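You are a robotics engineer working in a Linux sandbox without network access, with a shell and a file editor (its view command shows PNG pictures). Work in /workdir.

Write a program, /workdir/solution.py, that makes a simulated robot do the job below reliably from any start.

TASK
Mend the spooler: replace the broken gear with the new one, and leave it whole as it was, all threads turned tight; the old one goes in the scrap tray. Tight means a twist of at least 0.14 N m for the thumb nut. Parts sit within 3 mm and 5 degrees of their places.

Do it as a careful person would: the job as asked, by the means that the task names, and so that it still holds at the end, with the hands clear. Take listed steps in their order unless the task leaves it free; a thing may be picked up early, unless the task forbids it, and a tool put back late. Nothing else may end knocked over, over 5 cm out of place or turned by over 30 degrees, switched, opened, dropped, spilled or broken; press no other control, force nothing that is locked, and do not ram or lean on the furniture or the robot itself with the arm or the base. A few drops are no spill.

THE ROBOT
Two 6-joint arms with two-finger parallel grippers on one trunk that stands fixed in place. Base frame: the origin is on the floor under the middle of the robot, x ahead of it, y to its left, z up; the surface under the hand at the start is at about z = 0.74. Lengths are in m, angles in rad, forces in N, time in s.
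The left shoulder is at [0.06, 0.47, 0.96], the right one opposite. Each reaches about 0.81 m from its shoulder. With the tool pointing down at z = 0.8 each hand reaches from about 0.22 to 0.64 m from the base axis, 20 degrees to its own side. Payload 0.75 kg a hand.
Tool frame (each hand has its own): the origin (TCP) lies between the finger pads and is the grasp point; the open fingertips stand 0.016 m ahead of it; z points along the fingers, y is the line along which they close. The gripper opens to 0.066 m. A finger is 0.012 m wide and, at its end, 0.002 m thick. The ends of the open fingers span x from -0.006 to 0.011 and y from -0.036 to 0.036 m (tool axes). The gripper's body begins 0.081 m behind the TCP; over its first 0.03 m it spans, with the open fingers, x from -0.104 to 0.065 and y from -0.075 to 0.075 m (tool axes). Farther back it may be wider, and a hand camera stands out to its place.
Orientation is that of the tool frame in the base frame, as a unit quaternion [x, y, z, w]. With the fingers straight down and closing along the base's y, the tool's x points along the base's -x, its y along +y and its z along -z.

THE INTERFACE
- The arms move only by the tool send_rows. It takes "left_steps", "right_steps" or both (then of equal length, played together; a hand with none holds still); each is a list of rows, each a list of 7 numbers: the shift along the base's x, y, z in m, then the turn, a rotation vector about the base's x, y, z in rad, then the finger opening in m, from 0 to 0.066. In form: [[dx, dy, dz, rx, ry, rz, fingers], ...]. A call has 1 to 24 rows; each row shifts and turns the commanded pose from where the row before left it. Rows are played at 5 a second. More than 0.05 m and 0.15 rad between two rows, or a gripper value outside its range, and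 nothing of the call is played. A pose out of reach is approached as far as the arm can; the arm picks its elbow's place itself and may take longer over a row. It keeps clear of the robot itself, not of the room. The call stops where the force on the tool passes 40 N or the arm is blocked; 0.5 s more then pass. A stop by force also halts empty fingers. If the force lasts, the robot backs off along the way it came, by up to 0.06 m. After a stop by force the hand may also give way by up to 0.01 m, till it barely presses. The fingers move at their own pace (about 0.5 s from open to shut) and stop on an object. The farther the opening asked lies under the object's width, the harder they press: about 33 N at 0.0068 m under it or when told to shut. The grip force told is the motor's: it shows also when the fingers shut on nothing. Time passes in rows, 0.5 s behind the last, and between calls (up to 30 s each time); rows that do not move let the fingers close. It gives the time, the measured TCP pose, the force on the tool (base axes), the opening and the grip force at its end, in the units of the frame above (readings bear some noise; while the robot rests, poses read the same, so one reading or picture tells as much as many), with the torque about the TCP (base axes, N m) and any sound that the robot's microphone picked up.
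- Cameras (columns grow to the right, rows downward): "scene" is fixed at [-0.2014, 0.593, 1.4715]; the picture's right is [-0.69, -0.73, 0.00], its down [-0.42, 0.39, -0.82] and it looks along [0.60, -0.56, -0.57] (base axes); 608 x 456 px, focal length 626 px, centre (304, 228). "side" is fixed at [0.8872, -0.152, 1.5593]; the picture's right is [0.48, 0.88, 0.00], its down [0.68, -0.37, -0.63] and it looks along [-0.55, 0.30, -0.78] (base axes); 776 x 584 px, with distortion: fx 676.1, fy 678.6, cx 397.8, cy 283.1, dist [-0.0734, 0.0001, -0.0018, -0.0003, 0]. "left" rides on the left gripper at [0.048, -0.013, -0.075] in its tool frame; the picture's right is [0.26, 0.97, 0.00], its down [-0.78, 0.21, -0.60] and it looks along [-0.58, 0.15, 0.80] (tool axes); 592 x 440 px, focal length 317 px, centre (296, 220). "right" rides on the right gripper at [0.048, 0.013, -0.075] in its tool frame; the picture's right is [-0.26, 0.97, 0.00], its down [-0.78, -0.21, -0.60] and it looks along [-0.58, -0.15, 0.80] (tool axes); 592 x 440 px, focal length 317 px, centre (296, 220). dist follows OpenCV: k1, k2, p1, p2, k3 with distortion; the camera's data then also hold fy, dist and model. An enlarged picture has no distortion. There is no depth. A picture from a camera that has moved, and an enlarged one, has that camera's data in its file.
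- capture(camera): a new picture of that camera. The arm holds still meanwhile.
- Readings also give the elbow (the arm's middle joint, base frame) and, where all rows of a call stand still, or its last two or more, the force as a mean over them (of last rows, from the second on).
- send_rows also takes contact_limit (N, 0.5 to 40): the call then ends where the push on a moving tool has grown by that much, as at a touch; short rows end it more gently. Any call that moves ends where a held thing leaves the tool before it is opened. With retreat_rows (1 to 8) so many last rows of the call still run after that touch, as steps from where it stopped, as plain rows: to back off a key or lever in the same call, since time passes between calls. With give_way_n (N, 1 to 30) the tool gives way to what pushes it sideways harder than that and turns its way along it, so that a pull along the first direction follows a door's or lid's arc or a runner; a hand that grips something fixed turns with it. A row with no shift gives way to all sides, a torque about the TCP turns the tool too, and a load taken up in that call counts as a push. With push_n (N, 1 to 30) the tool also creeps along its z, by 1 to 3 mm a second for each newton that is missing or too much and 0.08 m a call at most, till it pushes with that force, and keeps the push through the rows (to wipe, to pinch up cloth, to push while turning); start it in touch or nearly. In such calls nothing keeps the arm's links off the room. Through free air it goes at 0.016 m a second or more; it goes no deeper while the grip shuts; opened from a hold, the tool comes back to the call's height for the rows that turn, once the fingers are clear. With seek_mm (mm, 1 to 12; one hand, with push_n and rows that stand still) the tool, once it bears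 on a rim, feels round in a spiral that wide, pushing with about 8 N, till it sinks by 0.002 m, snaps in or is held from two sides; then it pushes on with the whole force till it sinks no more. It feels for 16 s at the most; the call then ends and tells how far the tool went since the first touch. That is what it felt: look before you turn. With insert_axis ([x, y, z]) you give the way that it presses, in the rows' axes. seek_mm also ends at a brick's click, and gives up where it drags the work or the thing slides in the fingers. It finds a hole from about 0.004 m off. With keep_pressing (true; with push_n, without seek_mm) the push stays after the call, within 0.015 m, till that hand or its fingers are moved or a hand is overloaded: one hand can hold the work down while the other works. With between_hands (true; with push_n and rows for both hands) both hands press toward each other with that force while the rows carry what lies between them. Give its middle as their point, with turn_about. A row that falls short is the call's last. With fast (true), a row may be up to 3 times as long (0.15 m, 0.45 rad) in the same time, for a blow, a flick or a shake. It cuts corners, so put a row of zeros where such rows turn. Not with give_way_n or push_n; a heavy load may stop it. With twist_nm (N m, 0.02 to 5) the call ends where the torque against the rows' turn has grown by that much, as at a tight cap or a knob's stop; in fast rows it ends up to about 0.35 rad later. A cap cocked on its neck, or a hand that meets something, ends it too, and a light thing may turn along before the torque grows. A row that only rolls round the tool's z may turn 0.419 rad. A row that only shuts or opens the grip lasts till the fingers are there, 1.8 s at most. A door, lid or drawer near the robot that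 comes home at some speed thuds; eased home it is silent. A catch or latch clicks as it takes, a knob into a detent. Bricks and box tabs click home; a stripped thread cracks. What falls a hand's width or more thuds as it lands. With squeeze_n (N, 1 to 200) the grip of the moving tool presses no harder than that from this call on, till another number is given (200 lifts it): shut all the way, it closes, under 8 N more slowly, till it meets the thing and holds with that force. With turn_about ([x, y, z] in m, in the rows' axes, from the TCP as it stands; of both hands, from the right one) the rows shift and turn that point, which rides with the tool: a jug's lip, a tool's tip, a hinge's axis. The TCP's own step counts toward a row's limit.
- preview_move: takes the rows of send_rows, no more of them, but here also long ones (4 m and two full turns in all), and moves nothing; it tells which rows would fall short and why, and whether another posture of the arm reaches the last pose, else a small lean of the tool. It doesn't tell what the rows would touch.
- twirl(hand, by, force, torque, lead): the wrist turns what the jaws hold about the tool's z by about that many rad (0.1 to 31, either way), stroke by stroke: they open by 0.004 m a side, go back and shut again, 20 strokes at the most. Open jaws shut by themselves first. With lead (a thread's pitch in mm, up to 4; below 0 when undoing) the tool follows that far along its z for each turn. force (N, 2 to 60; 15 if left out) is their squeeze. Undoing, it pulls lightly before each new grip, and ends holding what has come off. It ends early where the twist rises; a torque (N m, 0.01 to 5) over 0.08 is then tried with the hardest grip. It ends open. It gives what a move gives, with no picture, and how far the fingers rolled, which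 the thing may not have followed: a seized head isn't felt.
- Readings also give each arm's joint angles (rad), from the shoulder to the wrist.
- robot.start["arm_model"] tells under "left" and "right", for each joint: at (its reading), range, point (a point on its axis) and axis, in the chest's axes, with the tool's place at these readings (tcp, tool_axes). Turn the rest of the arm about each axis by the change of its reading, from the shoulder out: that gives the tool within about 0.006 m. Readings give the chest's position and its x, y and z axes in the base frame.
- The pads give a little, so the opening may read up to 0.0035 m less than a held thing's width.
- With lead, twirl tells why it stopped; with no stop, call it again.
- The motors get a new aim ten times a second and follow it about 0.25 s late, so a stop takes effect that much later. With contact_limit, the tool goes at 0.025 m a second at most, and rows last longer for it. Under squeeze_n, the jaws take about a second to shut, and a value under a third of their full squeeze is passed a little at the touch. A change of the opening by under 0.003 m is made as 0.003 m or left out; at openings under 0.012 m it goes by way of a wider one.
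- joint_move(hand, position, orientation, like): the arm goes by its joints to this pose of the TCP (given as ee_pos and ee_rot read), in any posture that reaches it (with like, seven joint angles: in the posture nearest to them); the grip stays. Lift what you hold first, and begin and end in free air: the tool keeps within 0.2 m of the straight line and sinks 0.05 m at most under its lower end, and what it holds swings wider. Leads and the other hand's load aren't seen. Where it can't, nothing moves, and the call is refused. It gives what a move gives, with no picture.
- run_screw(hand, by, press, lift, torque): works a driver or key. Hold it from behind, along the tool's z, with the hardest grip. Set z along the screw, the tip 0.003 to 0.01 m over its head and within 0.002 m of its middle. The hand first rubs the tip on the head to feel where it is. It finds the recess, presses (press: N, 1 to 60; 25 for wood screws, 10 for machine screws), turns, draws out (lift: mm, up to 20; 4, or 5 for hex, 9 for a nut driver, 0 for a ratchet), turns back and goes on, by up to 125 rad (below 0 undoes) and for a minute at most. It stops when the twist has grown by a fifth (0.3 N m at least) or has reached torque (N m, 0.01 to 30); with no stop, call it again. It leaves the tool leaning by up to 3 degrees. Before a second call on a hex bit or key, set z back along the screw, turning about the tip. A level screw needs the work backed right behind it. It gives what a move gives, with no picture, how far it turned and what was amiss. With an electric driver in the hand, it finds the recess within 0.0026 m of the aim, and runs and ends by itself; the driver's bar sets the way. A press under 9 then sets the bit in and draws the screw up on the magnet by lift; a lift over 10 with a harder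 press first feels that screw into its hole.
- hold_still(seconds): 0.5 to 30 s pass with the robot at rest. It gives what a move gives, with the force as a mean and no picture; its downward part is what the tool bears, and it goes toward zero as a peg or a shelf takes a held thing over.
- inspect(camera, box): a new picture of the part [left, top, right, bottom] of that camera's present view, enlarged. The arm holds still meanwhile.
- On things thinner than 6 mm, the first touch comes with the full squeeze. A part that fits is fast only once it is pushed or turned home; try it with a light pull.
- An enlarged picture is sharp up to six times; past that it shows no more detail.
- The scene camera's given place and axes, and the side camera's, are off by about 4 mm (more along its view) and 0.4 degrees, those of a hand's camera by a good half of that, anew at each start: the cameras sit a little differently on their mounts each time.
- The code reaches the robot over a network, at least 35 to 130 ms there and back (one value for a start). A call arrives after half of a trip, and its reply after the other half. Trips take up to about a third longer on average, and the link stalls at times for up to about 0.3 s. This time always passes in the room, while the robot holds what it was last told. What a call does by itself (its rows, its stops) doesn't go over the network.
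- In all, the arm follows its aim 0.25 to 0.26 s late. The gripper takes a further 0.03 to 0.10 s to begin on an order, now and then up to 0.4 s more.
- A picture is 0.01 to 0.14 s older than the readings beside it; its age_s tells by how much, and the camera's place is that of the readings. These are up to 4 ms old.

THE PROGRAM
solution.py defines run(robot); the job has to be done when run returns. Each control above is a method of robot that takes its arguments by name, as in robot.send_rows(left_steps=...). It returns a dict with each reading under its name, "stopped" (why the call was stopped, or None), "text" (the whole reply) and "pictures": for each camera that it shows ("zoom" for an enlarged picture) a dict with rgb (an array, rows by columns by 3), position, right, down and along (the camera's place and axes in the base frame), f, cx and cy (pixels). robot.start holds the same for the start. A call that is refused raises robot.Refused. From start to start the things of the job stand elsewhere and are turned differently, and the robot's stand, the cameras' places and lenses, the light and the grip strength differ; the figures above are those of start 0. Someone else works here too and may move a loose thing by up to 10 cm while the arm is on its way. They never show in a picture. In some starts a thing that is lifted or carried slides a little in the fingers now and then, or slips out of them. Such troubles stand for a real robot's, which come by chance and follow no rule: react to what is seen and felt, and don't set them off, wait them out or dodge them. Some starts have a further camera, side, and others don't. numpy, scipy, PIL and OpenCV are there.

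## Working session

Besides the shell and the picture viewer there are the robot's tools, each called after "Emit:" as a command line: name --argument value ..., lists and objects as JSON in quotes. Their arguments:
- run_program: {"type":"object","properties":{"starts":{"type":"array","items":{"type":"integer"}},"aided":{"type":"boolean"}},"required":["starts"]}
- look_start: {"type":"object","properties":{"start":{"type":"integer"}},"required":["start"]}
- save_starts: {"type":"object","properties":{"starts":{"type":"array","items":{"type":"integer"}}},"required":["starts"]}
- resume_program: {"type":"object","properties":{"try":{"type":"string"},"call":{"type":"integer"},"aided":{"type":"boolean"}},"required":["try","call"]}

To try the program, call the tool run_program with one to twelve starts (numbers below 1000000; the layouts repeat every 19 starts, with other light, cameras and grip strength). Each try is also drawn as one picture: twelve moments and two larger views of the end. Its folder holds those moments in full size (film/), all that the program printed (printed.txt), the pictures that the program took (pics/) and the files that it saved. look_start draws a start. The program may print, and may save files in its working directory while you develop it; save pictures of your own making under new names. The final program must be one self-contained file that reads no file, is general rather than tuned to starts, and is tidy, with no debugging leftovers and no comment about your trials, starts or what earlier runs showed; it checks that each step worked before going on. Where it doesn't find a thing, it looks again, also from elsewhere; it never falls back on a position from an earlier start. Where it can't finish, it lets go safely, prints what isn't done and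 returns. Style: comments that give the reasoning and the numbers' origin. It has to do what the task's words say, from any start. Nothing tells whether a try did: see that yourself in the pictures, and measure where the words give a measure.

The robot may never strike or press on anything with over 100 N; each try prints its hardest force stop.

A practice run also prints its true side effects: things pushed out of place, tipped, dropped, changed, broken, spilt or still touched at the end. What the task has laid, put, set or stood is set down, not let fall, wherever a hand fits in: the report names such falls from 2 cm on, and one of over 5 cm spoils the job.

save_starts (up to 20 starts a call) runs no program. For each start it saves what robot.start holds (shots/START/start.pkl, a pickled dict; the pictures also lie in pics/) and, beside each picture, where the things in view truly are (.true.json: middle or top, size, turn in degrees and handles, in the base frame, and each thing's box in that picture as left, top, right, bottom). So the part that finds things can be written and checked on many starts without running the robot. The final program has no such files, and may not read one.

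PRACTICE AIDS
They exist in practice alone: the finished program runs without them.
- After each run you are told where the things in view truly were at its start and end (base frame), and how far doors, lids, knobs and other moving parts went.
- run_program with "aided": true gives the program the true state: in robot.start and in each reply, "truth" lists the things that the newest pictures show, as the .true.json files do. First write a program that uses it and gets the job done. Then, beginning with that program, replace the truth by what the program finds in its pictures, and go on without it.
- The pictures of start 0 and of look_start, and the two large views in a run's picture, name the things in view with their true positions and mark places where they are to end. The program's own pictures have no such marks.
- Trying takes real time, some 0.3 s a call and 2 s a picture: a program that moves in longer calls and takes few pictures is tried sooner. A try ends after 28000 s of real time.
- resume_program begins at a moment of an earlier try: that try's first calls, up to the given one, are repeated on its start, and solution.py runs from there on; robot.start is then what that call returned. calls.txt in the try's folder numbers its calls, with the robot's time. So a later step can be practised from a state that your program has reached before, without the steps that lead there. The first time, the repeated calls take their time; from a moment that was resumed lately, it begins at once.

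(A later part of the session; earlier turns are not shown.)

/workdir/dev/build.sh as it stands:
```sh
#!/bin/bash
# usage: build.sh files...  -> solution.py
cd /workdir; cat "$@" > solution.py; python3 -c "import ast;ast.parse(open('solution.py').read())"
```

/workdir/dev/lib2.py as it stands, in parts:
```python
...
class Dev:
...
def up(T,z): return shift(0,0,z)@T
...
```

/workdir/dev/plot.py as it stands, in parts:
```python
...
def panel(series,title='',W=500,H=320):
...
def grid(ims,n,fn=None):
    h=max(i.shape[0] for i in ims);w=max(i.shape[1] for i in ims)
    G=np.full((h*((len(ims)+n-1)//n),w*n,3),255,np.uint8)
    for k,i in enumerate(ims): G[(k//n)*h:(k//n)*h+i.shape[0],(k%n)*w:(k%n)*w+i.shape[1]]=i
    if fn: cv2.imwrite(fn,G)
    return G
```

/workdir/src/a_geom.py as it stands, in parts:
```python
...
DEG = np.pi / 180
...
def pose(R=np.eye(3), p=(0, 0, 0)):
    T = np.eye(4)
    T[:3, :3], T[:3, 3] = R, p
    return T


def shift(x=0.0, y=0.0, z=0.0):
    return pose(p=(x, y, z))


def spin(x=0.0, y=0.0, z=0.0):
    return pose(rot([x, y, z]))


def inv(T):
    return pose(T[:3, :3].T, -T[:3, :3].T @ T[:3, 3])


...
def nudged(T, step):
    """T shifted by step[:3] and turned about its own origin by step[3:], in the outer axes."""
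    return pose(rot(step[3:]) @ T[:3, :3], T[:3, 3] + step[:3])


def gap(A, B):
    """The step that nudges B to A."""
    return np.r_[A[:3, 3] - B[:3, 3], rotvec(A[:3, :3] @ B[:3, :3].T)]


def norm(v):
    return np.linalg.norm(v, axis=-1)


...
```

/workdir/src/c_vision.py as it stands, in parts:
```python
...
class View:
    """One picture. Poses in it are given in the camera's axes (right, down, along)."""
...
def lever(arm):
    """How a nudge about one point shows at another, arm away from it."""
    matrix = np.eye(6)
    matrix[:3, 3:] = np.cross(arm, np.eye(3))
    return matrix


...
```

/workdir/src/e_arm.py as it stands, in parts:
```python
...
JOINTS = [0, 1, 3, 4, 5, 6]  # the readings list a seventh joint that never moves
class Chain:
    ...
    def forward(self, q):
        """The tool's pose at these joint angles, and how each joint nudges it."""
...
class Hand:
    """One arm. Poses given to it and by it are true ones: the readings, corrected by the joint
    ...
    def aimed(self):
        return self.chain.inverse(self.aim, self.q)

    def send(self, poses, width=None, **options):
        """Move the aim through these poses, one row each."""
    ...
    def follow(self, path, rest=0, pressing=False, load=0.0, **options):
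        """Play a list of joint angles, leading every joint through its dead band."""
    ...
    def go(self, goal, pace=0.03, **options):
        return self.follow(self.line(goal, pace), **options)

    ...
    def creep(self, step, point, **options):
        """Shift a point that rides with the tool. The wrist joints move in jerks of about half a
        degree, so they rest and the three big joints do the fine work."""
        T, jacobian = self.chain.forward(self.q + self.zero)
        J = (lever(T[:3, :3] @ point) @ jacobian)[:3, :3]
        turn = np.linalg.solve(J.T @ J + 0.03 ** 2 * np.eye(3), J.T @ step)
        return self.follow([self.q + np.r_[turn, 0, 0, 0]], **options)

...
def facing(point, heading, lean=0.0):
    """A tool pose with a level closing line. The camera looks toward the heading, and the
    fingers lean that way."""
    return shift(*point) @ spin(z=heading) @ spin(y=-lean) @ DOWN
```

```bash
cd /workdir; cat > dev/exp10.py <<'E'
def run(robot):
    robot=Dev(robot);h=Hand(robot,'left');o=Hand(robot,'right');o.go(facing([.28,-.45,1.0],0))
    for p in ([.35,.3,.92],[.35,.05,.9]):
      for hd in (0,-90,-180):
        for w in (.066,.02):
            r=h.go(facing(p,hd*DEG)@shift(z=w/10),width=w,rest=1)
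            read=lambda r:pose(Rotation.from_quat(r['left_ee_rot']).as_matrix(),r['left_ee_pos'])
            T=read(r);F=h.chain.forward(np.array(r['left_joint angles'])[JOINTS])[0]
            c=robot.capture(camera='left');v=View(c['pictures']['left'])
            T2=read(robot.hold_still(seconds=.5));v2=View(robot.capture(camera='left')['pictures']['left'])
            print(p,hd,w,'cam in read',(inv(T)@v.camera)[:3,3]*1e3,'2nd',(inv(T2)@v2.camera)[:3,3]*1e3,'dread',gap(T2,T)[:3]*1e3,'dcam',gap(v2.camera,v.camera)[:3]*1e3,'fk-read',gap(F,T)*U)
    print(c.keys(),c['text'])
E
dev/build.sh src/*.py dev/lib2.py dev/exp10.py
```

```text
(no output)
```

Emit:
run_program --starts '[8]' --aided true

```text
start 8: the program ran to its end; ended at 46 s after 49 calls; force stops 0; side effects: none; picture: runs/024_start8/film.png
truly, at the start (base frame, m): crank gear middle [0.37, 0.122, 0.773], turned -90.0 degrees; spindle gear middle [0.37, 0.026, 0.773], turned -90.0 degrees; new gear middle [0.225, 0.051, 0.746], turned -61.0 degrees; gear cover middle [0.37, 0.082, 0.773], turned -90.0 degrees; thumb nut middle [0.37, 0.064, 0.782], turned -90.0 degrees; spooler crank middle [0.37, 0.145, 0.805], turned -90.0 degrees; winding cone middle [0.37, 0.026, 0.826], turned -90.0 degrees; broken gear middle [0.37, 0.064, 0.762], turned -82.0 degrees; scrap tray top [0.244, 0.302, 0.744], turned -66.0 degrees; leaflet middle [0.589, 0.182, 0.873], turned -92.0 degrees; scrap tray middle [0.244, 0.302, 0.755], turned -66.0 degrees
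truly, at the end (base frame, m): crank gear middle [0.37, 0.122, 0.773], turned -90.0 degrees; spindle gear middle [0.37, 0.026, 0.773], turned -90.0 degrees; new gear middle [0.225, 0.051, 0.746], turned -61.0 degrees; gear cover middle [0.37, 0.082, 0.773], turned -90.0 degrees; thumb nut middle [0.37, 0.064, 0.782], turned -90.0 degrees; spooler crank middle [0.37, 0.145, 0.805], turned -90.0 degrees; winding cone middle [0.37, 0.026, 0.826], turned -90.0 degrees; broken gear middle [0.37, 0.064, 0.762], turned -82.0 degrees; scrap tray top [0.244, 0.302, 0.744], turned -66.0 degrees; leaflet middle [0.589, 0.182, 0.873], turned -92.0 degrees; scrap tray middle [0.244, 0.302, 0.755], turned -66.0 degrees
.066 cam in read [ 47.62 -12.66 -74.09] 2nd [ 47.22 -12.56 -74.39] dread [-0.7  0.  -0.7] dcam [-0.3  0.1 -0.4] fk-read [ 0.09 -0.41  0.43 -0.14 -0.11 -0.01]
[0.35, 0.3, 0.92] 0 0.02 cam in read [ 47.45 -12.75 -74.54] 2nd [ 47.4  -12.7  -74.11] dread [ 0.2 -0.2  0.8] dcam [0.1 0.  0.3] fk-read [-0.56 -0.04  0.    0.    0.02 -0.02]
[0.35, 0.3, 0.92] -90 0.066 cam in read [ 47.54 -12.48 -74.38] 2nd [ 47.75 -12.48 -74.25] dread [-0.1  0.1 -0.1] dcam [-0.1  0.1 -0.1] fk-read [ 0.3  -0.14 -0.07  0.05 -0.13 -0.07]
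[0.35, 0.3, 0.92] -90 0.02 cam in read [ 47.55 -12.37 -74.58] 2nd [ 47.44 -12.27 -74.72] dread [ 0.1 -0.2  0.4] dcam [ 0.2 -0.1  0.4] fk-read [-0.61 -0.13 -0.16 -0.06  0.13 -0.07]
[0.35, 0.3, 0.92] -180 0.066 cam in read [ 47.93 -12.59 -74.34] 2nd [ 47.93 -12.59 -74.34] dread [-0.1  0.  -0.2] dcam [-0.1  0.  -0.2] fk-read [ 0.    0.03  0.16 -0.08 -0.03 -0.09]
[0.35, 0.3, 0.92] -180 0.02 cam in read [ 47.73 -12.39 -74.54] 2nd [ 47.78 -12.39 -74.44] dread [ 0.3 -0.1  0.4] dcam [ 0.2 -0.1  0.4] fk-read [-0.64  0.02 -0.37  0.06  0.01 -0.15]
   [26] short: out of reach, approached as far as the arm can: row 7 (row 7: joint 6 at its end (1 is at the shoulder); short by 0.006 m and 0.105 rad)
[0.35, 0.05, 0.9] 0 0.066 cam in read [ 47.97 -12.55 -74.44] 2nd [ 47.97 -12.55 -74.44] dread [ 0.1 -0.1  0.1] dcam [ 0.1 -0.1  0.1] fk-read [-0.15 -0.36  0.41 -0.11  0.    0.  ]
   [30] short: out of reach, approached as far as the arm can: row 1 (row 1: joint 6 at its end (1 is at the shoulder); short by 0.007 m and 0.087 rad)
[0.35, 0.05, 0.9] 0 0.02 cam in read [ 47.75 -12.28 -74.68] 2nd [ 47.86 -12.37 -74.68] dread [ 0.1 -0.1  0.1] dcam [ 0.2 -0.2  0.1] fk-read [ 0.15  0.2   0.67 -0.04 -0.04 -0.05]
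[0.35, 0.05, 0.9] -90 0.066 cam in read [ 47.56 -12.15 -74.44] 2nd [ 47.45 -12.25 -74.57] dread [ 0.1 -0.2  0.1] dcam [ 0.  -0.1  0.1] fk-read [-0.17 -0.49 -0.36 -0.09 -0.02 -0.09]
[0.35, 0.05, 0.9] -90 0.02 cam in read [ 47.41 -12.28 -74.23] 2nd [ 47.3  -12.47 -74.22] dread [ 0.6 -0.3  2.2] dcam [ 0.3 -0.3  2.1] fk-read [ 0.61  0.13  0.19 -0.07 -0.01  0.07]
[0.35, 0.05, 0.9] -180 0.066 cam in read [ 48.11 -12.4  -74.4 ] 2nd [ 47.99 -12.5  -74.4 ] dread [0.  0.  0.2] dcam [-0.1  0.   0.2] fk-read [ 0.45 -0.03  0.05 -0.08  0.08 -0.02]
[0.35, 0.05, 0.9] -180 0.02 cam in read [ 48.03 -12.48 -74.61] 2nd [ 48.05 -12.28 -74.71] dread [0.  0.2 0.1] dcam [0.  0.1 0.2] fk-read [ 0.26 -0.02 -0.2   0.04 -0.05  0.03]
dict_keys(['stopped', 'text', 'taken', 'truth', 'pictures']) taken
```

```bash
cd /workdir; cat > dev/exp10.py <<'E'
def sink(self, goal, point, depth, mode):
    T, jacobian = self.chain.forward(self.q + self.zero)
    J = lever(T[:3, :3] @ point) @ jacobian
    scale = np.repeat([1, 0.2], 3)
    solve = np.linalg.solve((J.T * scale ** 2) @ J + 0.01 ** 2 * np.eye(6), J.T * scale ** 2)
    miss = self.miss(goal, point);miss[2]=max(miss[2],-depth)
    if mode=='go': return self.follow([self.q+solve@miss],pressing=True)
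    if mode=='golearn': return self.follow([self.q+solve@miss])
    if mode=='creep': return self.creep(miss[:3],point,pressing=True)
    if mode=='rel':
        # shift the aim itself
        a=self.aimed()+solve@(miss*[.7,.7,1,.3,.3,.5]);return self.send([self.chain.forward(a)[0]])
    down = solve[:,2]*miss[2]
    base = self.q+self.bias+down+np.sign(down)*self.PLAY*[0,1,1,0,0,0]
    W=np.linalg.inv(J[[0,1,5]][:,3:])
    return self.send([self.chain.forward(base+np.r_[0,0,0,W@miss[[0,1,5]]])[0]])
def run(robot):
    robot=Dev(robot);h=Hand(robot,'left');o=Hand(robot,'right');o.go(facing([.28,-.45,1.0],0))
    pt=np.array([0,0,.017]);R={};rng=np.random.default_rng(0)
    for name,p in (('mid',[.33,.12,.87]),('far',[.33,-.03,.87])):
        h.go(facing(np.add(p,[0,0,.05]),-90*DEG))
        for k in range(5):
          for mode in ('go','golearn','creep','rel','wrist'):
            G=facing(np.add(p,rng.normal(size=3)*.003),-90*DEG)
            h.go(up(G,.025));h.go(up(G,.017),pace=.004);E=[]
            for i in range(5):
                sink(h,G,pt,.0025,mode);E.append(-h.miss(G,pt)*U)
            R.setdefault((name,mode),[]).append(E)
    for k,v in R.items():
        v=np.array(v);print(k,'lat rms by step',np.sqrt((v[:,:,:2]**2).sum(2).mean(0)),'mean',v[:,1:,:2].mean((0,1)),'max',norm(v[:,1:,:2]).max().round(2),'z',v[:,:,2].mean(0),'yaw',v[:,1:,5].std().round(2),'tilt',norm(v[:,-1,3:5]).mean().round(2))
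E
dev/build.sh src/*.py dev/lib2.py dev/exp10.py
```

```text
(no output)
```

Emit:
run_program --starts '[1,3]' --aided true

```text
start 1: the program ran to its end; ended at 311 s after 353 calls; force stops 0; side effects: none; picture: runs/025_start1/film.png
truly, at the start (base frame, m): crank gear middle [0.47, 0.122, 0.773], turned -90.0 degrees; spindle gear middle [0.47, 0.026, 0.773], turned -90.0 degrees; new gear middle [0.314, -0.072, 0.746], turned -19.0 degrees; gear cover middle [0.47, 0.082, 0.773], turned -90.0 degrees; thumb nut middle [0.47, 0.064, 0.782], turned -90.0 degrees; spooler crank middle [0.47, 0.145, 0.805], turned -90.0 degrees; winding cone middle [0.47, 0.026, 0.826], turned -90.0 degrees; broken gear middle [0.47, 0.064, 0.762], turned -82.0 degrees; scrap tray top [0.338, 0.305, 0.744], turned -51.0 degrees; scrap tray middle [0.338, 0.305, 0.755], turned -51.0 degrees; leaflet middle [0.64, 0.083, 0.873], turned -84.0 degrees
truly, at the end (base frame, m): crank gear middle [0.47, 0.122, 0.773], turned -90.0 degrees; spindle gear middle [0.47, 0.026, 0.773], turned -90.0 degrees; new gear middle [0.314, -0.072, 0.746], turned -19.0 degrees; gear cover middle [0.47, 0.082, 0.773], turned -90.0 degrees; thumb nut middle [0.47, 0.064, 0.782], turned -90.0 degrees; spooler crank middle [0.47, 0.145, 0.805], turned -90.0 degrees; winding cone middle [0.47, 0.026, 0.826], turned -90.0 degrees; broken gear middle [0.47, 0.064, 0.762], turned -82.0 degrees; scrap tray top [0.338, 0.305, 0.744], turned -51.0 degrees; leaflet middle [0.64, 0.083, 0.873], turned -84.0 degrees; scrap tray middle [0.338, 0.305, 0.755], turned -51.0 degrees
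('mid', 'go') lat rms by step [0.84 1.2  1.48 0.93 1.23] mean [ 0.13 -0.21] max 2.09 z [14.24 11.03  8.29  6.19  4.04] yaw 0.11 tilt 0.23
('mid', 'golearn') lat rms by step [1.3  1.25 0.76 0.99 1.01] mean [-0.13  0.15] max 2.09 z [14.3  11.42  7.06  3.42 -0.52] yaw 0.18 tilt 0.17
('mid', 'creep') lat rms by step [1.12 1.1  1.13 1.24 1.35] mean [-0.57 -0.13] max 1.92 z [15.46 12.31  9.27  6.82  4.07] yaw 0.09 tilt 0.97
('mid', 'rel') lat rms by step [2.11 1.3  1.1  0.88 1.54] mean [0.25 0.23] max 2.97 z [14.58 12.35  9.56  7.12  4.73] yaw 0.13 tilt 0.14
('mid', 'wrist') lat rms by step [1.57 1.99 1.6  1.47 1.11] mean [ 0.08 -0.08] max 3.46 z [14.93 12.34  9.14  6.44  3.19] yaw 0.2 tilt 0.55
('far', 'go') lat rms by step [0.99 1.33 0.98 1.09 1.19] mean [-0.1  -0.36] max 1.61 z [16.79 14.93 13.21 11.63 11.45] yaw 0.11 tilt 0.26
('far', 'golearn') lat rms by step [1.14 1.03 1.35 1.3  0.91] mean [0.07 0.04] max 2.23 z [14.08 12.14  9.42  7.11  2.79] yaw 0.16 tilt 0.24
('far', 'creep') lat rms by step [1.02 0.97 1.1  0.76 0.79] mean [0.16 0.04] max 1.96 z [12.63  9.69  5.93  4.75  4.95] yaw 0.12 tilt 1.13
('far', 'rel') lat rms by step [1.03 1.   0.77 1.07 1.15] mean [-0.13 -0.33] max 1.76 z [16.34 14.49 14.78 14.74 12.66] yaw 0.13 tilt 0.52
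('far', 'wrist') lat rms by step [1.01 0.69 1.01 1.06 0.91] mean [ 0.2  -0.12] max 1.59 z [15.78 11.88  9.26  7.26  4.13] yaw 0.12 tilt 0.43

start 3: the program ran to its end; ended at 308 s after 353 calls; force stops 0; side effects: none; picture: runs/025_start3/film.png
truly, at the start (base frame, m): crank gear middle [0.52, -0.028, 0.773], turned -90.0 degrees; spindle gear middle [0.52, -0.124, 0.773], turned -90.0 degrees; new gear middle [0.393, -0.105, 0.746], turned 82.0 degrees; gear cover middle [0.52, -0.068, 0.773], turned -90.0 degrees; thumb nut middle [0.52, -0.086, 0.782], turned -90.0 degrees; spooler crank middle [0.52, -0.005, 0.805], turned -90.0 degrees; winding cone middle [0.52, -0.124, 0.826], turned -90.0 degrees; broken gear middle [0.52, -0.086, 0.762], turned -82.0 degrees; scrap tray top [0.398, 0.185, 0.744], turned -80.0 degrees; scrap tray middle [0.398, 0.185, 0.755], turned -80.0 degrees
truly, at the end (base frame, m): crank gear middle [0.52, -0.028, 0.773], turned -90.0 degrees; spindle gear middle [0.52, -0.124, 0.773], turned -90.0 degrees; new gear middle [0.393, -0.105, 0.746], turned 82.0 degrees; gear cover middle [0.52, -0.068, 0.773], turned -90.0 degrees; thumb nut middle [0.52, -0.086, 0.782], turned -90.0 degrees; spooler crank middle [0.52, -0.005, 0.805], turned -90.0 degrees; winding cone middle [0.52, -0.124, 0.826], turned -90.0 degrees; broken gear middle [0.52, -0.086, 0.762], turned -82.0 degrees; scrap tray top [0.398, 0.185, 0.744], turned -80.0 degrees; scrap tray middle [0.398, 0.185, 0.755], turned -80.0 degrees; leaflet middle [0.74, 0.027, 0.873], turned -85.0 degrees
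('mid', 'go') lat rms by step [1.38 1.02 1.28 1.42 1.56] mean [0.71 0.06] max 2.23 z [14.47 11.48  8.73  6.51  4.2 ] yaw 0.1 tilt 0.12
('mid', 'golearn') lat rms by step [1.25 0.78 1.02 1.14 1.37] mean [-0.33  0.26] max 2.09 z [16.22 13.59 10.06  5.85  1.71] yaw 0.19 tilt 0.28
('mid', 'creep') lat rms by step [1.58 1.21 1.32 1.11 2.23] mean [-0.11 -0.88] max 4.1 z [15.21 12.25  9.67  7.25  5.33] yaw 0.16 tilt 0.93
('mid', 'rel') lat rms by step [0.95 1.68 1.42 0.76 0.83] mean [ 0.25 -0.02] max 3.4 z [15.87 13.27 11.2   8.63  5.78] yaw 0.13 tilt 0.23
('mid', 'wrist') lat rms by step [1.11 0.64 0.96 1.34 1.55] mean [-0.01 -0.32] max 3.06 z [17.34 15.59 13.67 11.89  9.5 ] yaw 0.2 tilt 0.41
('far', 'go') lat rms by step [1.89 1.27 1.43 1.52 1.7 ] mean [ 0.08 -0.27] max 2.39 z [15.06 12.69 11.63 11.41 11.29] yaw 0.08 tilt 0.3
('far', 'golearn') lat rms by step [1.06 1.14 1.49 1.06 1.26] mean [-0.07  0.02] max 2.47 z [17.3  15.39 11.24  8.1   5.02] yaw 0.13 tilt 0.24
('far', 'creep') lat rms by step [1.71 1.87 1.24 1.18 1.49] mean [-0.87  0.42] max 3.31 z [14.27  9.87  7.18  5.66  4.29] yaw 0.13 tilt 0.94
('far', 'rel') lat rms by step [1.22 1.5  1.61 1.49 1.08] mean [-0.29 -0.54] max 2.34 z [17.37 15.09 13.25 10.33  7.27] yaw 0.13 tilt 0.2
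('far', 'wrist') lat rms by step [1.57 1.93 1.94 1.95 2.13] mean [-0.05  1.53] max 3.26 z [14.99  9.72  4.31  0.78 -2.09] yaw 0.2 tilt 0.66
```

```bash
cd /workdir; cat runs/025_start*/printed.txt | cut -c1-220
```

```text
('mid', 'go') lat rms by step [0.84 1.2  1.48 0.93 1.23] mean [ 0.13 -0.21] max 2.09 z [14.24 11.03  8.29  6.19  4.04] yaw 0.11 tilt 0.23
('mid', 'golearn') lat rms by step [1.3  1.25 0.76 0.99 1.01] mean [-0.13  0.15] max 2.09 z [14.3  11.42  7.06  3.42 -0.52] yaw 0.18 tilt 0.17
('mid', 'creep') lat rms by step [1.12 1.1  1.13 1.24 1.35] mean [-0.57 -0.13] max 1.92 z [15.46 12.31  9.27  6.82  4.07] yaw 0.09 tilt 0.97
('mid', 'rel') lat rms by step [2.11 1.3  1.1  0.88 1.54] mean [0.25 0.23] max 2.97 z [14.58 12.35  9.56  7.12  4.73] yaw 0.13 tilt 0.14
('mid', 'wrist') lat rms by step [1.57 1.99 1.6  1.47 1.11] mean [ 0.08 -0.08] max 3.46 z [14.93 12.34  9.14  6.44  3.19] yaw 0.2 tilt 0.55
('far', 'go') lat rms by step [0.99 1.33 0.98 1.09 1.19] mean [-0.1  -0.36] max 1.61 z [16.79 14.93 13.21 11.63 11.45] yaw 0.11 tilt 0.26
('far', 'golearn') lat rms by step [1.14 1.03 1.35 1.3  0.91] mean [0.07 0.04] max 2.23 z [14.08 12.14  9.42  7.11  2.79] yaw 0.16 tilt 0.24
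('far', 'creep') lat rms by step [1.02 0.97 1.1  0.76 0.79] mean [0.16 0.04] max 1.96 z [12.63  9.69  5.93  4.75  4.95] yaw 0.12 tilt 1.13
('far', 'rel') lat rms by step [1.03 1.   0.77 1.07 1.15] mean [-0.13 -0.33] max 1.76 z [16.34 14.49 14.78 14.74 12.66] yaw 0.13 tilt 0.52
('far', 'wrist') lat rms by step [1.01 0.69 1.01 1.06 0.91] mean [ 0.2  -0.12] max 1.59 z [15.78 11.88  9.26  7.26  4.13] yaw 0.12 tilt 0.43
('mid', 'go') lat rms by step [1.38 1.02 1.28 1.42 1.56] mean [0.71 0.06] max 2.23 z [14.47 11.48  8.73  6.51  4.2 ] yaw 0.1 tilt 0.12
('mid', 'golearn') lat rms by step [1.25 0.78 1.02 1.14 1.37] mean [-0.33  0.26] max 2.09 z [16.22 13.59 10.06  5.85  1.71] yaw 0.19 tilt 0.28
('mid', 'creep') lat rms by step [1.58 1.21 1.32 1.11 2.23] mean [-0.11 -0.88] max 4.1 z [15.21 12.25  9.67  7.25  5.33] yaw 0.16 tilt 0.93
('mid', 'rel') lat rms by step [0.95 1.68 1.42 0.76 0.83] mean [ 0.25 -0.02] max 3.4 z [15.87 13.27 11.2   8.63  5.78] yaw 0.13 tilt 0.23
('mid', 'wrist') lat rms by step [1.11 0.64 0.96 1.34 1.55] mean [-0.01 -0.32] max 3.06 z [17.34 15.59 13.67 11.89  9.5 ] yaw 0.2 tilt 0.41
('far', 'go') lat rms by step [1.89 1.27 1.43 1.52 1.7 ] mean [ 0.08 -0.27] max 2.39 z [15.06 12.69 11.63 11.41 11.29] yaw 0.08 tilt 0.3
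('far', 'golearn') lat rms by step [1.06 1.14 1.49 1.06 1.26] mean [-0.07  0.02] max 2.47 z [17.3  15.39 11.24  8.1   5.02] yaw 0.13 tilt 0.24
('far', 'creep') lat rms by step [1.71 1.87 1.24 1.18 1.49] mean [-0.87  0.42] max 3.31 z [14.27  9.87  7.18  5.66  4.29] yaw 0.13 tilt 0.94
('far', 'rel') lat rms by step [1.22 1.5  1.61 1.49 1.08] mean [-0.29 -0.54] max 2.34 z [17.37 15.09 13.25 10.33  7.27] yaw 0.13 tilt 0.2
('far', 'wrist') lat rms by step [1.57 1.93 1.94 1.95 2.13] mean [-0.05  1.53] max 3.26 z [14.99  9.72  4.31  0.78 -2.09] yaw 0.2 tilt 0.66
```

```bash
cd /workdir; cat > /tmp/a.py <<'E'
from dv import *
ims=[]
for s in (1,3):
  L=pickle.load(open(f'/workdir/runs/016_start{s}/log.pkl','rb'))
  for name in ('near','mid','far'):
    R=[l for l in L if l[0]==name and l[1] in('ramp','hold')]
    A=np.array([l[3] for l in R])*1e3;Q=np.array([l[4] for l in R])*1e3
    D=np.diff(Q,axis=0)
    print(s,name)
    for j in range(6):
        print('  j%d'%j,''.join('%3d'%round(v) if abs(v)>1.8 else '  .' for v in D[:,j]))
E
dev/py /tmp/a.py
```

```text
1 near
  j0   .  .  .  .  .  .  .  .  .  .  .  .  .  .  .  .  .  .  .  .  .  .  .  .  . -2  .  .  .  .  .  .  .  .  .  .  .  .  .  .  .  .  .  .  .  .  .  .  .  .  .  .  .  .  .  .  .  .  3  .  .  .  .  .
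  j1   .  .  .  .  .  2  .  2  2  3  .  .  .  6  .  .  .  3  .  .  .  .  .  .  .  .  .  .  .  . -2  .  .  . -2  . -2  . -6  .  .  .  .  . -2  . -6  .  .  .  .  .  .  .  .  .  .  .  .  3  .  3  .  .
  j2   .  .  3  2  .  .  .  .  .  .  .  .  .  .  .  .  .  .  .  .  .  .  .  .  .  .  .  .  .  .  .  .  .  .  . -2  .  .  .  .  .  .  . -2 -2  .  .  .  .  .  .  .  .  .  .  .  .  .  5  .  .  .  .  .
  j3   .  .  .  .  .  .  .  .  .  .  .  .  .  7  .  .  .  .  .  .  . -7  2  .  .  . -5  .  2 -3  .  .  . -3  .  . -2  2  .  .  . -2  .  . -3  . -2  2  .  .  .  .  .  .  .  .  .  .  .  8  .  .  .  .
  j4   .  .  . -2  2  .  .  .  .  .  .  .  .  3  .  .  .  3  2 -2  .  . -4  .  .  .  .  . -2 -3 -2  .  .  .  .  .  .  . -7  .  . -3  .  3  .  . -5  .  .  5  .  .  2  . -3  .  4  . -3  .  .  2  .  .
  j5   .  . -2  .  .  4  .  .  .  .  .  .  . -5  .  .  6  .  .  .  .  4 -2  .  . -5  5  .  .  .  .  .  .  3-10  2  2 -8  .  .  .  4  .  .  .  .  2 -2  . -3  .  .  .  .  .  . 11  .  . -4  .  .  .  .
1 mid
  j0   .  .  .  .  .  4  .  .  .  .  .  .  .  .  .  .  .  .  .  .  .  .  .  .  .  .  .  .  .  .  .  .  .  . -2  .  . -2  .  .  .  .  .  .  .  .  .  .  .  .  .  .  .  .  .  .  .  .  .  .  .  .  .  .
  j1   .  .  .  .  3  .  .  .  4  .  .  .  .  .  5  .  .  .  .  .  .  .  .  .  .  .  .  .  .  .  .  .  .  .  .  .  .  .  . -5  .  .  .  .  .  . -5  .  .  .  .  .  .  .  .  .  .  .  .  .  .  .  .  .
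  j2   .  .  .  .  .  .  .  .  .  .  2  .  .  .  .  .  3  .  .  . -4  .  .  .  .  .  .  .  .  .  . -3  .  .  .  .  . -2 -3  .  .  .  . -2  .  .  .  .  .  .  .  .  .  2  .  .  .  .  .  .  .  .  .  .
  j3   .  .  .  .  .  .  .  .  .  .  .  .  6  .  .  .  .  .  .  .  .  .  .  . -5  .  .  .  .  .  .  .  .  .  .  .  .  .  .  .  .  . -8  .  .  .  .  .  .  .  .  .  2  .  2  .  .  4 -3  .  .  .  .  .
  j4   .  .  .  .  .  . -2  .  7  . -3 -2  4  .  .  .  .  .  .  4  . -7  .  4 -4  .  2 -5  .  2  .  .  . -5  .  .  .  .  4 -8  .  .  .  .  .  . -5  .  .  .  3  .  . -3  5  .  .  6 -2  .  4  .  .  .
  j5   .  .  .  . 10  5  .  .  .  .  .  .  .  .  .  .  .  .  .  .  .  .  .  .  .  .  .  .  .  .  .  . -9  3  .  .  .  .  .  .  .  . -2  .  .  .  .  .  .  .  .  .  .  .  .  .  . -2  4  .  .  .  .  .
1 far
  j0   .  .  .  .  .  .  .  .  .  .  .  .  3  .  .  .  .  .  .  .  .  .  .  .  .  .  .  .  .  .  .  .  .  .  .  .  .  .  .  .  .  .  .  .  . -2  .  .  .  .  .  .  .  .  .  .  .  .  .  .  .  .  .  .
  j1   .  .  .  .  .  .  .  4  3  .  .  3  .  3  .  .  .  .  3  .  .  .  .  .  .  .  .  .  .  .  .  .  .  .  .  .  .  .  .  . -8  .  .  .  .  .  .  .  .  .  .  .  .  .  .  .  .  .  .  .  .  .  .  .
  j2   .  .  .  5  .  2  2  .  .  .  .  .  .  .  6  .  4  . -8  2  3  .  .  .  3 -4-12  .  .  2  8  .-14  .  .  .  .  .  . -4  8 -5  . -6  .  .  .  .  7  .  .  7  3  .  .  .  .  .  . -3  .  6  .  .
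  j3   .  .  .  .  .  .  .  .  .  .  .  .  .  .  .  .  .  .  .  .  .  .  .  .  .  .  .  .  .  .  .  .  . -2 -3  .  .  .  .  .  .  . -2  . -2  2  .  .  .  .  .  .  .  .  .  .  .  .  .  .  .  .  .  .
  j4   .  .  . -4  8 -5  .  .  5  .  .  3 -3  5 -2  . -5  3  8-12  .  3  . -2 -5  4  7 -5  . -4 -9  3 11 -3  .  . -5 -3  4  6-14  6  .  3  . -4  .  . -7  .  . -4  .  2  7  .  .  .  3  5 -2 -4  .  .
  j5   .  .  .  2  .  .  .  2  .  .  3  .  2  .  .  .  .  .  .  .  .  .  .  .  .  .  .  .  .  .  .  .  .  . -7  .  .  .  .  .  .  .  .  .  . -2  .  .  .  .  .  .  .  .  .  .  .  .  .  .  .  .  .  .
3 near
  j0   .  . -2  .  .  .  .  .  .  .  .  .  .  .  .  .  .  .  .  .  .  .  .  . -2  . -3  .  .  .  .  .  .  .  .  . -2  .  .  .  .  .  .  .  .  .  .  .  .  .  .  .  .  .  .  .  .  .  .  .  .  4  .  .
  j1   .  .  8  .  2  4  .  3  .  4  .  3  .  4  .  .  .  .  .  .  .  .  .  .  .  .  .  .  .  .  .  .  .  .  . -8  .  .  . -2  .  .  . -4 -4  .  .  .  .  .  .  .  .  .  .  .  .  3  .  2  .  4  .  .
  j2   .  .  .  .  .  .  .  .  .  .  .  .  2  .  .  3  5  .  .  .  .  .  .  . -4  .  .  .  . -3  .  .  .  .  .  .  .  . -2  .  .  . -4  .  .  . -2  .  .  .  .  .  .  .  4  .  2  .  .  .  .  .  .  .
  j3   .  .  .  .  .  .  .  .  .  .  .  .  .  .  .  .  .  .  .  .  .  .  .  .  .  .  . -3  .  .  .  . -2  .  .  .  . -3  .  .  .  .  . -2  .  .  .  .  .  .  .  3  .  .  .  .  2  .  .  .  .  .  .  .
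  j4   .  .  .  . -2  .  .  .  .  .  .  2  .  .  .  .  .  .  .  . -6  .  .  .  .  .  . -7  .  4 -3  .  .  .  .  .  .  .  . -4  .  .  3  . -5  .  .  .  .  .  .  5  .  . -6  5  .  .  .  .  .  .  .  .
  j5   .  .  .  .  .  .  .  .  .  .  .  5  4  .  .  .  .  .  .  .  .  .  .  . -2  .  . -4  .  .  .  .  .  .  .  .  .  . -3  .  .  .  .  .  .  . -2  .  .  .  .  . -2  .  .  8 -4  .  .  .  .  4  .  .
3 mid
  j0   .  .  .  .  2  .  .  2  .  .  .  .  .  .  .  .  .  .  .  .  .  .  .  .  .  . -2  .  .  .  .  .  .  .  .  .  .  .  . -2  .  .  .  .  .  .  .  .  .  .  .  .  2  2  .  .  .  .  .  .  .  .  .  .
  j1   .  .  .  .  3  4  .  .  .  3  .  .  .  3  .  .  7  .  .  .  .  .  .  .  .  .  .  .  .  .  .  .  .  .  . -4  .  .  .  .  . -3  .  .  .  . -6  .  .  .  .  .  .  .  .  .  .  .  .  .  .  .  .  .
  j2   .  .  .  .  .  .  .  .  .  .  .  .  4  .  .  .  .  .  .  .  .  . -4  .  .  .  .  . -3  .  . -3  .  .  .  .  .  . -5  .  . -2  .  . -6  .  .  .  .  .  .  4  3  3  .  .  .  .  .  .  .  .  .  .
  j3   .  .  .  .  .  .  .  .  .  7  .  .  .  .  .  .  .  .  .  .  .  .  . -3  .  .  .  . -3  .  .  .  .  .  . -3  . -3  .  .  .  .  2 -2  .  .  .  3 -6  .  .  .  .  .  .  .  .  .  8  .  .  .  .  .
  j4   .  .  .  .  .  2  .  .  .  2  .  . -3  5  . -2  4  .  .  .  .  .  5 -7  .  3  .  . -7  .  .  5  .  .  .  .  .  .  .  .  .  .  .  .  .  . -5 -4  2  2  .  .  .  3  .  .  .  .  3  .  .  .  .  .
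  j5   .  .  .  .  .  .  . 10  . -3  .  .  .  .  .  .  .  .  .  .  .  .  .  .  .  .-12  .  .  .  .  .  .  .  .  .  .  . -2 -3  .  . -3  .  .  . -3  .  .  .  4  .  .  .  .  .  5  4 -3  .  .  .  .  .
3 far
  j0   .  .  .  .  .  .  .  .  .  .  .  .  .  .  .  .  .  .  .  .  .  .  .  .  .  .  .  .  .  .  .  .  .  .  .  .  .  .  .  .  .  .  .  .  .  .  .  .  .  .  .  .  .  .  .  .  .  .  .  4  .  .  .  .
  j1   .  .  4  .  .  .  4  .  .  3  .  .  4  . 10  .  .  .  .  .  .  .  .  .  .  .  .  .  .  .  .  . -2  . -2 -5  . -3  .  .  .  .  .  .  .  .  . -3  .  .  .  .  .  .  .  .  .  .  .  .  .  .  .  .
  j2   .  . -6  . 10  . -5  .  .  3  .  .  .  . -7 -2 17  . -4  4  .  .-14 -2  . -2 -3  7  .  .  .  .  2  .  .  6  .  .  . -8 -4  .  . -6  .  .  .  .  2  2  .  .  . 13  .  . -6  .  6  .  2 -4  .  .
  j3   .  .  .  .  .  .  .  .  .  5  .  .  .  .  .  .  .  .  .  .  .  .  . -3  . -2  . -3  .  .  .  .  .  . -5  .  .  .  .  .  .  . -4  .  .  .  .  .  .  . -3  2  .  .  .  .  3  .  . -2  3  .  .  .
  j4   .  .  4  . -7  . 12 -2  .  3  .  .  6  .  6  .-12  .  6 -9  .  3  9  .  2  .  . -9  . -2  .  5 -7  . -3 -4  . -4  2  8 -5 -2  .  5 -2  3  . -5 -4 -3  7  .  . -8  .  . 11  . -6  2  . 12  .  .
  j5   .  .  5  .  2  .  .  .  .  .  .  .  .  .  6  3  .  .  .  .  .  .  .  .  .  . -3  .  .  .  .  . -9  .  .  .  .  .  .  .  .  .  .  .  .  .  .  .  .  .  .  .  .  .  .  .  .  .  . 11  .  .  .  .
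```

```bash
cd /workdir; cat > dev/exp10.py <<'E'
def run(robot):
    robot=Dev(robot);h=Hand(robot,'left');o=Hand(robot,'right');o.go(facing([.28,-.45,1.0],0))
    L={}
    h.go(facing([.33,-.03,.92],-90*DEG));h.go(facing([.33,-.03,.87],-90*DEG));A=h.aim
    for name,d in (('roll',[0,0,0,0,0,1.5e-3]),('y',[0,.2e-3,0,0,0,0]),('rx',[0,0,0,1.5e-3,0,0]),('same',[0,1e-6,0,0,0,0])):
        for k in (list(range(0,25))+list(range(24,-1,-1)) if name!='same' else range(25)):
            T=nudged(A,np.array(d)*k);r=h.send([T])
            L.setdefault(name,[]).append((k,h.aimed(),h.q,np.array(r['left_joint angles'])[JOINTS],r['left_ee_pos']))
    pickle.dump(L,open('L.pkl','wb'))
E
dev/build.sh src/*.py dev/lib2.py dev/exp10.py
```

```text
(no output)
```

Emit:
run_program --starts '[1]' --aided true

```text
start 1: the program ran to its end; ended at 152 s after 178 calls; force stops 0; side effects: none; picture: runs/026_start1/film.png
truly, at the start (base frame, m): crank gear middle [0.47, 0.122, 0.773], turned -90.0 degrees; spindle gear middle [0.47, 0.026, 0.773], turned -90.0 degrees; new gear middle [0.314, -0.072, 0.746], turned -19.0 degrees; gear cover middle [0.47, 0.082, 0.773], turned -90.0 degrees; thumb nut middle [0.47, 0.064, 0.782], turned -90.0 degrees; spooler crank middle [0.47, 0.145, 0.805], turned -90.0 degrees; winding cone middle [0.47, 0.026, 0.826], turned -90.0 degrees; broken gear middle [0.47, 0.064, 0.762], turned -82.0 degrees; scrap tray top [0.338, 0.305, 0.744], turned -51.0 degrees; scrap tray middle [0.338, 0.305, 0.755], turned -51.0 degrees; leaflet middle [0.64, 0.083, 0.873], turned -84.0 degrees
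truly, at the end (base frame, m): crank gear middle [0.47, 0.122, 0.773], turned -90.0 degrees; spindle gear middle [0.47, 0.026, 0.773], turned -90.0 degrees; new gear middle [0.314, -0.072, 0.746], turned -19.0 degrees; gear cover middle [0.47, 0.082, 0.773], turned -90.0 degrees; thumb nut middle [0.47, 0.064, 0.782], turned -90.0 degrees; spooler crank middle [0.47, 0.145, 0.805], turned -90.0 degrees; winding cone middle [0.47, 0.026, 0.826], turned -90.0 degrees; broken gear middle [0.47, 0.064, 0.762], turned -82.0 degrees; scrap tray top [0.338, 0.305, 0.744], turned -51.0 degrees; leaflet middle [0.64, 0.083, 0.873], turned -84.0 degrees; scrap tray middle [0.338, 0.305, 0.755], turned -51.0 degrees
```

```bash
cd /workdir; cat > /tmp/a.py <<'E'
from dv import *
L=pickle.load(open('/workdir/runs/026_start1/L.pkl','rb'));ims=[]
for name,js in (('roll',(5,4,2)),('y',(2,4,5)),('rx',(2,3,4)),('same',(2,4,5))):
    A=np.array([l[1] for l in L[name]]);Q=np.array([l[2] for l in L[name]]);k=np.arange(len(A))
    for j in js: ims.append(panel([(k,(A[:,j]-A[0,j])*1e3),(k,(Q[:,j]-Q[0,j])*1e3)],f'{name} j{j}',W=450,H=260))
grid(ims,3,'/tmp/v.png')
E
dev/py /tmp/a.py
```

```text
(no output)
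```

View /tmp/v.png

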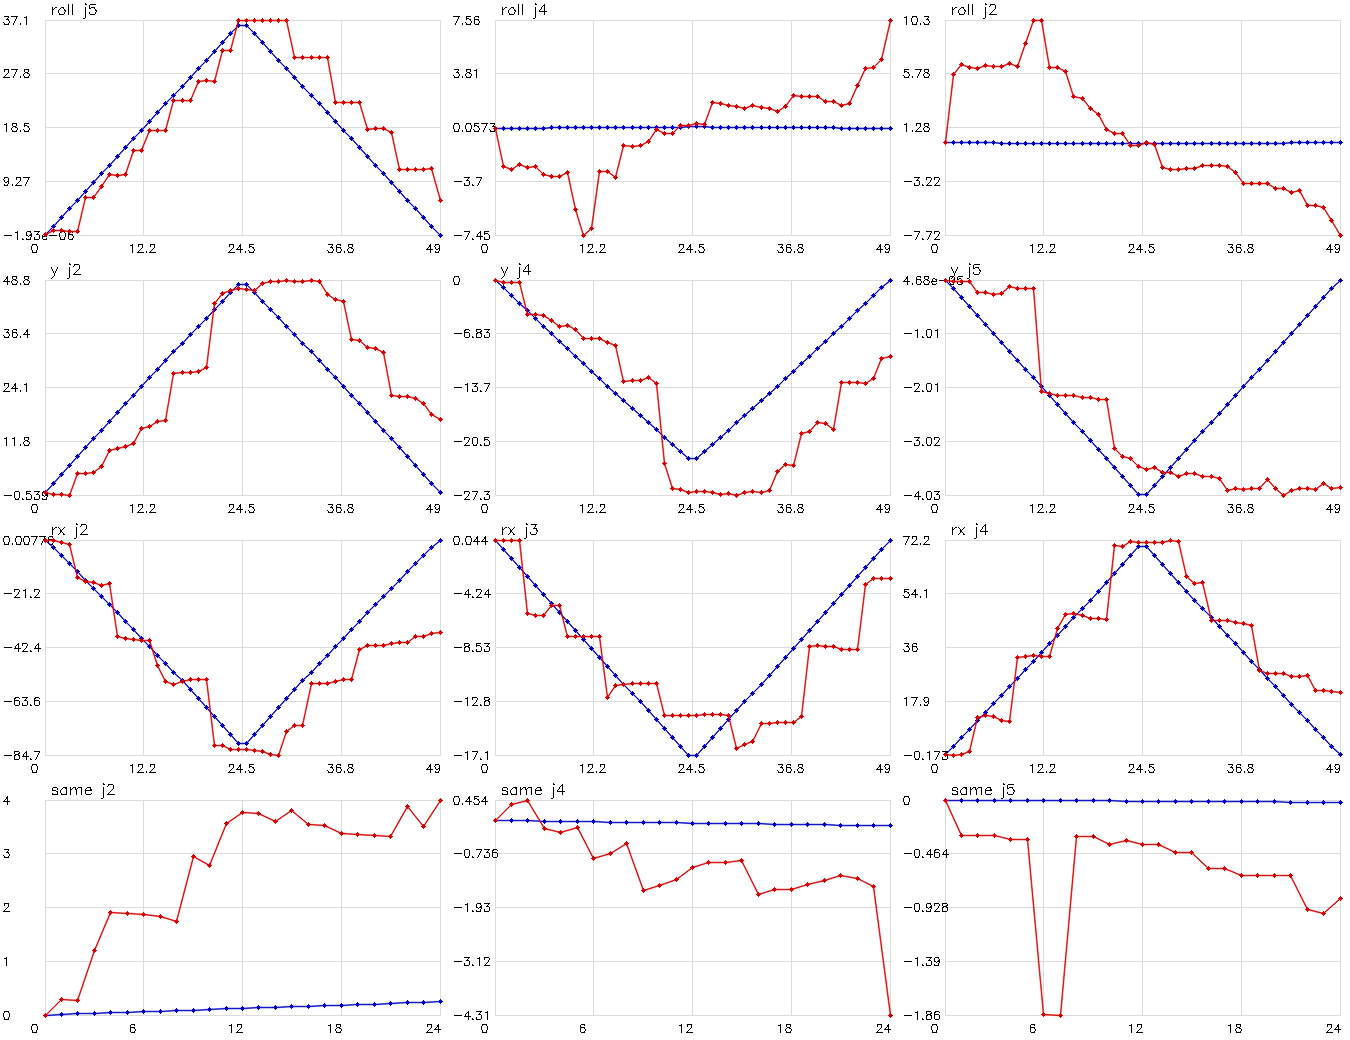

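```bash
cd /workdir; cat > dev/exp10.py <<'E'
def run(robot):
    robot=Dev(robot);h=Hand(robot,'left');o=Hand(robot,'right');o.go(facing([.28,-.45,1.0],0))
    L={}
    h.go(facing([.33,-.03,.92],-90*DEG));h.go(facing([.33,-.03,.87],-90*DEG));A=h.aim
    for name,d,c in (('y.03',[0,.2e-3,0,0,0,0],.03),('y.1',[0,.2e-3,0,0,0,0],.1),('rx.03',[0,0,0,1.5e-3,0,0],.03),('roll.05',[0,0,0,0,0,1.5e-3],.05)):
        for k in list(range(0,20))+list(range(19,-1,-1)):
            T=nudged(A,np.array(d)*k);r=h.send([T@spin(z=c),T])
            L.setdefault(name,[]).append((k,h.aimed(),h.q,np.array(r['left_joint angles'])[JOINTS],r['left_ee_pos']))
    pickle.dump(L,open('L.pkl','wb'))
E
dev/build.sh src/*.py dev/lib2.py dev/exp10.py
```

```text
(no output)
```

Emit:
run_program --starts '[1]' --aided true

```text
start 1: the program ran to its end; ended at 173 s after 163 calls; force stops 0; side effects: none; picture: runs/027_start1/film.png
truly, at the start (base frame, m): crank gear middle [0.47, 0.122, 0.773], turned -90.0 degrees; spindle gear middle [0.47, 0.026, 0.773], turned -90.0 degrees; new gear middle [0.314, -0.072, 0.746], turned -19.0 degrees; gear cover middle [0.47, 0.082, 0.773], turned -90.0 degrees; thumb nut middle [0.47, 0.064, 0.782], turned -90.0 degrees; spooler crank middle [0.47, 0.145, 0.805], turned -90.0 degrees; winding cone middle [0.47, 0.026, 0.826], turned -90.0 degrees; broken gear middle [0.47, 0.064, 0.762], turned -82.0 degrees; scrap tray top [0.338, 0.305, 0.744], turned -51.0 degrees; scrap tray middle [0.338, 0.305, 0.755], turned -51.0 degrees; leaflet middle [0.64, 0.083, 0.873], turned -84.0 degrees
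truly, at the end (base frame, m): crank gear middle [0.47, 0.122, 0.773], turned -90.0 degrees; spindle gear middle [0.47, 0.026, 0.773], turned -90.0 degrees; new gear middle [0.314, -0.072, 0.746], turned -19.0 degrees; gear cover middle [0.47, 0.082, 0.773], turned -90.0 degrees; thumb nut middle [0.47, 0.064, 0.782], turned -90.0 degrees; spooler crank middle [0.47, 0.145, 0.805], turned -90.0 degrees; winding cone middle [0.47, 0.026, 0.826], turned -90.0 degrees; broken gear middle [0.47, 0.064, 0.762], turned -82.0 degrees; scrap tray top [0.338, 0.305, 0.744], turned -51.0 degrees; leaflet middle [0.64, 0.083, 0.873], turned -84.0 degrees; scrap tray middle [0.338, 0.305, 0.755], turned -51.0 degrees
```

```bash
cd /workdir; cat > /tmp/a.py <<'E'
from dv import *
L=pickle.load(open('/workdir/runs/027_start1/L.pkl','rb'));ims=[]
for name,js in (('y.03',(2,4,5)),('y.1',(2,4,5)),('rx.03',(2,3,4)),('roll.05',(2,4,5))):
    A=np.array([l[1] for l in L[name]]);Q=np.array([l[2] for l in L[name]]);k=np.arange(len(A))
    for j in js: ims.append(panel([(k,(A[:,j]-A[0,j])*1e3),(k,(Q[:,j]-Q[0,j])*1e3)],f'{name} j{j}',W=450,H=260))
grid(ims,3,'/tmp/v.png')
E
dev/py /tmp/a.py
```

```text
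(no output)
```

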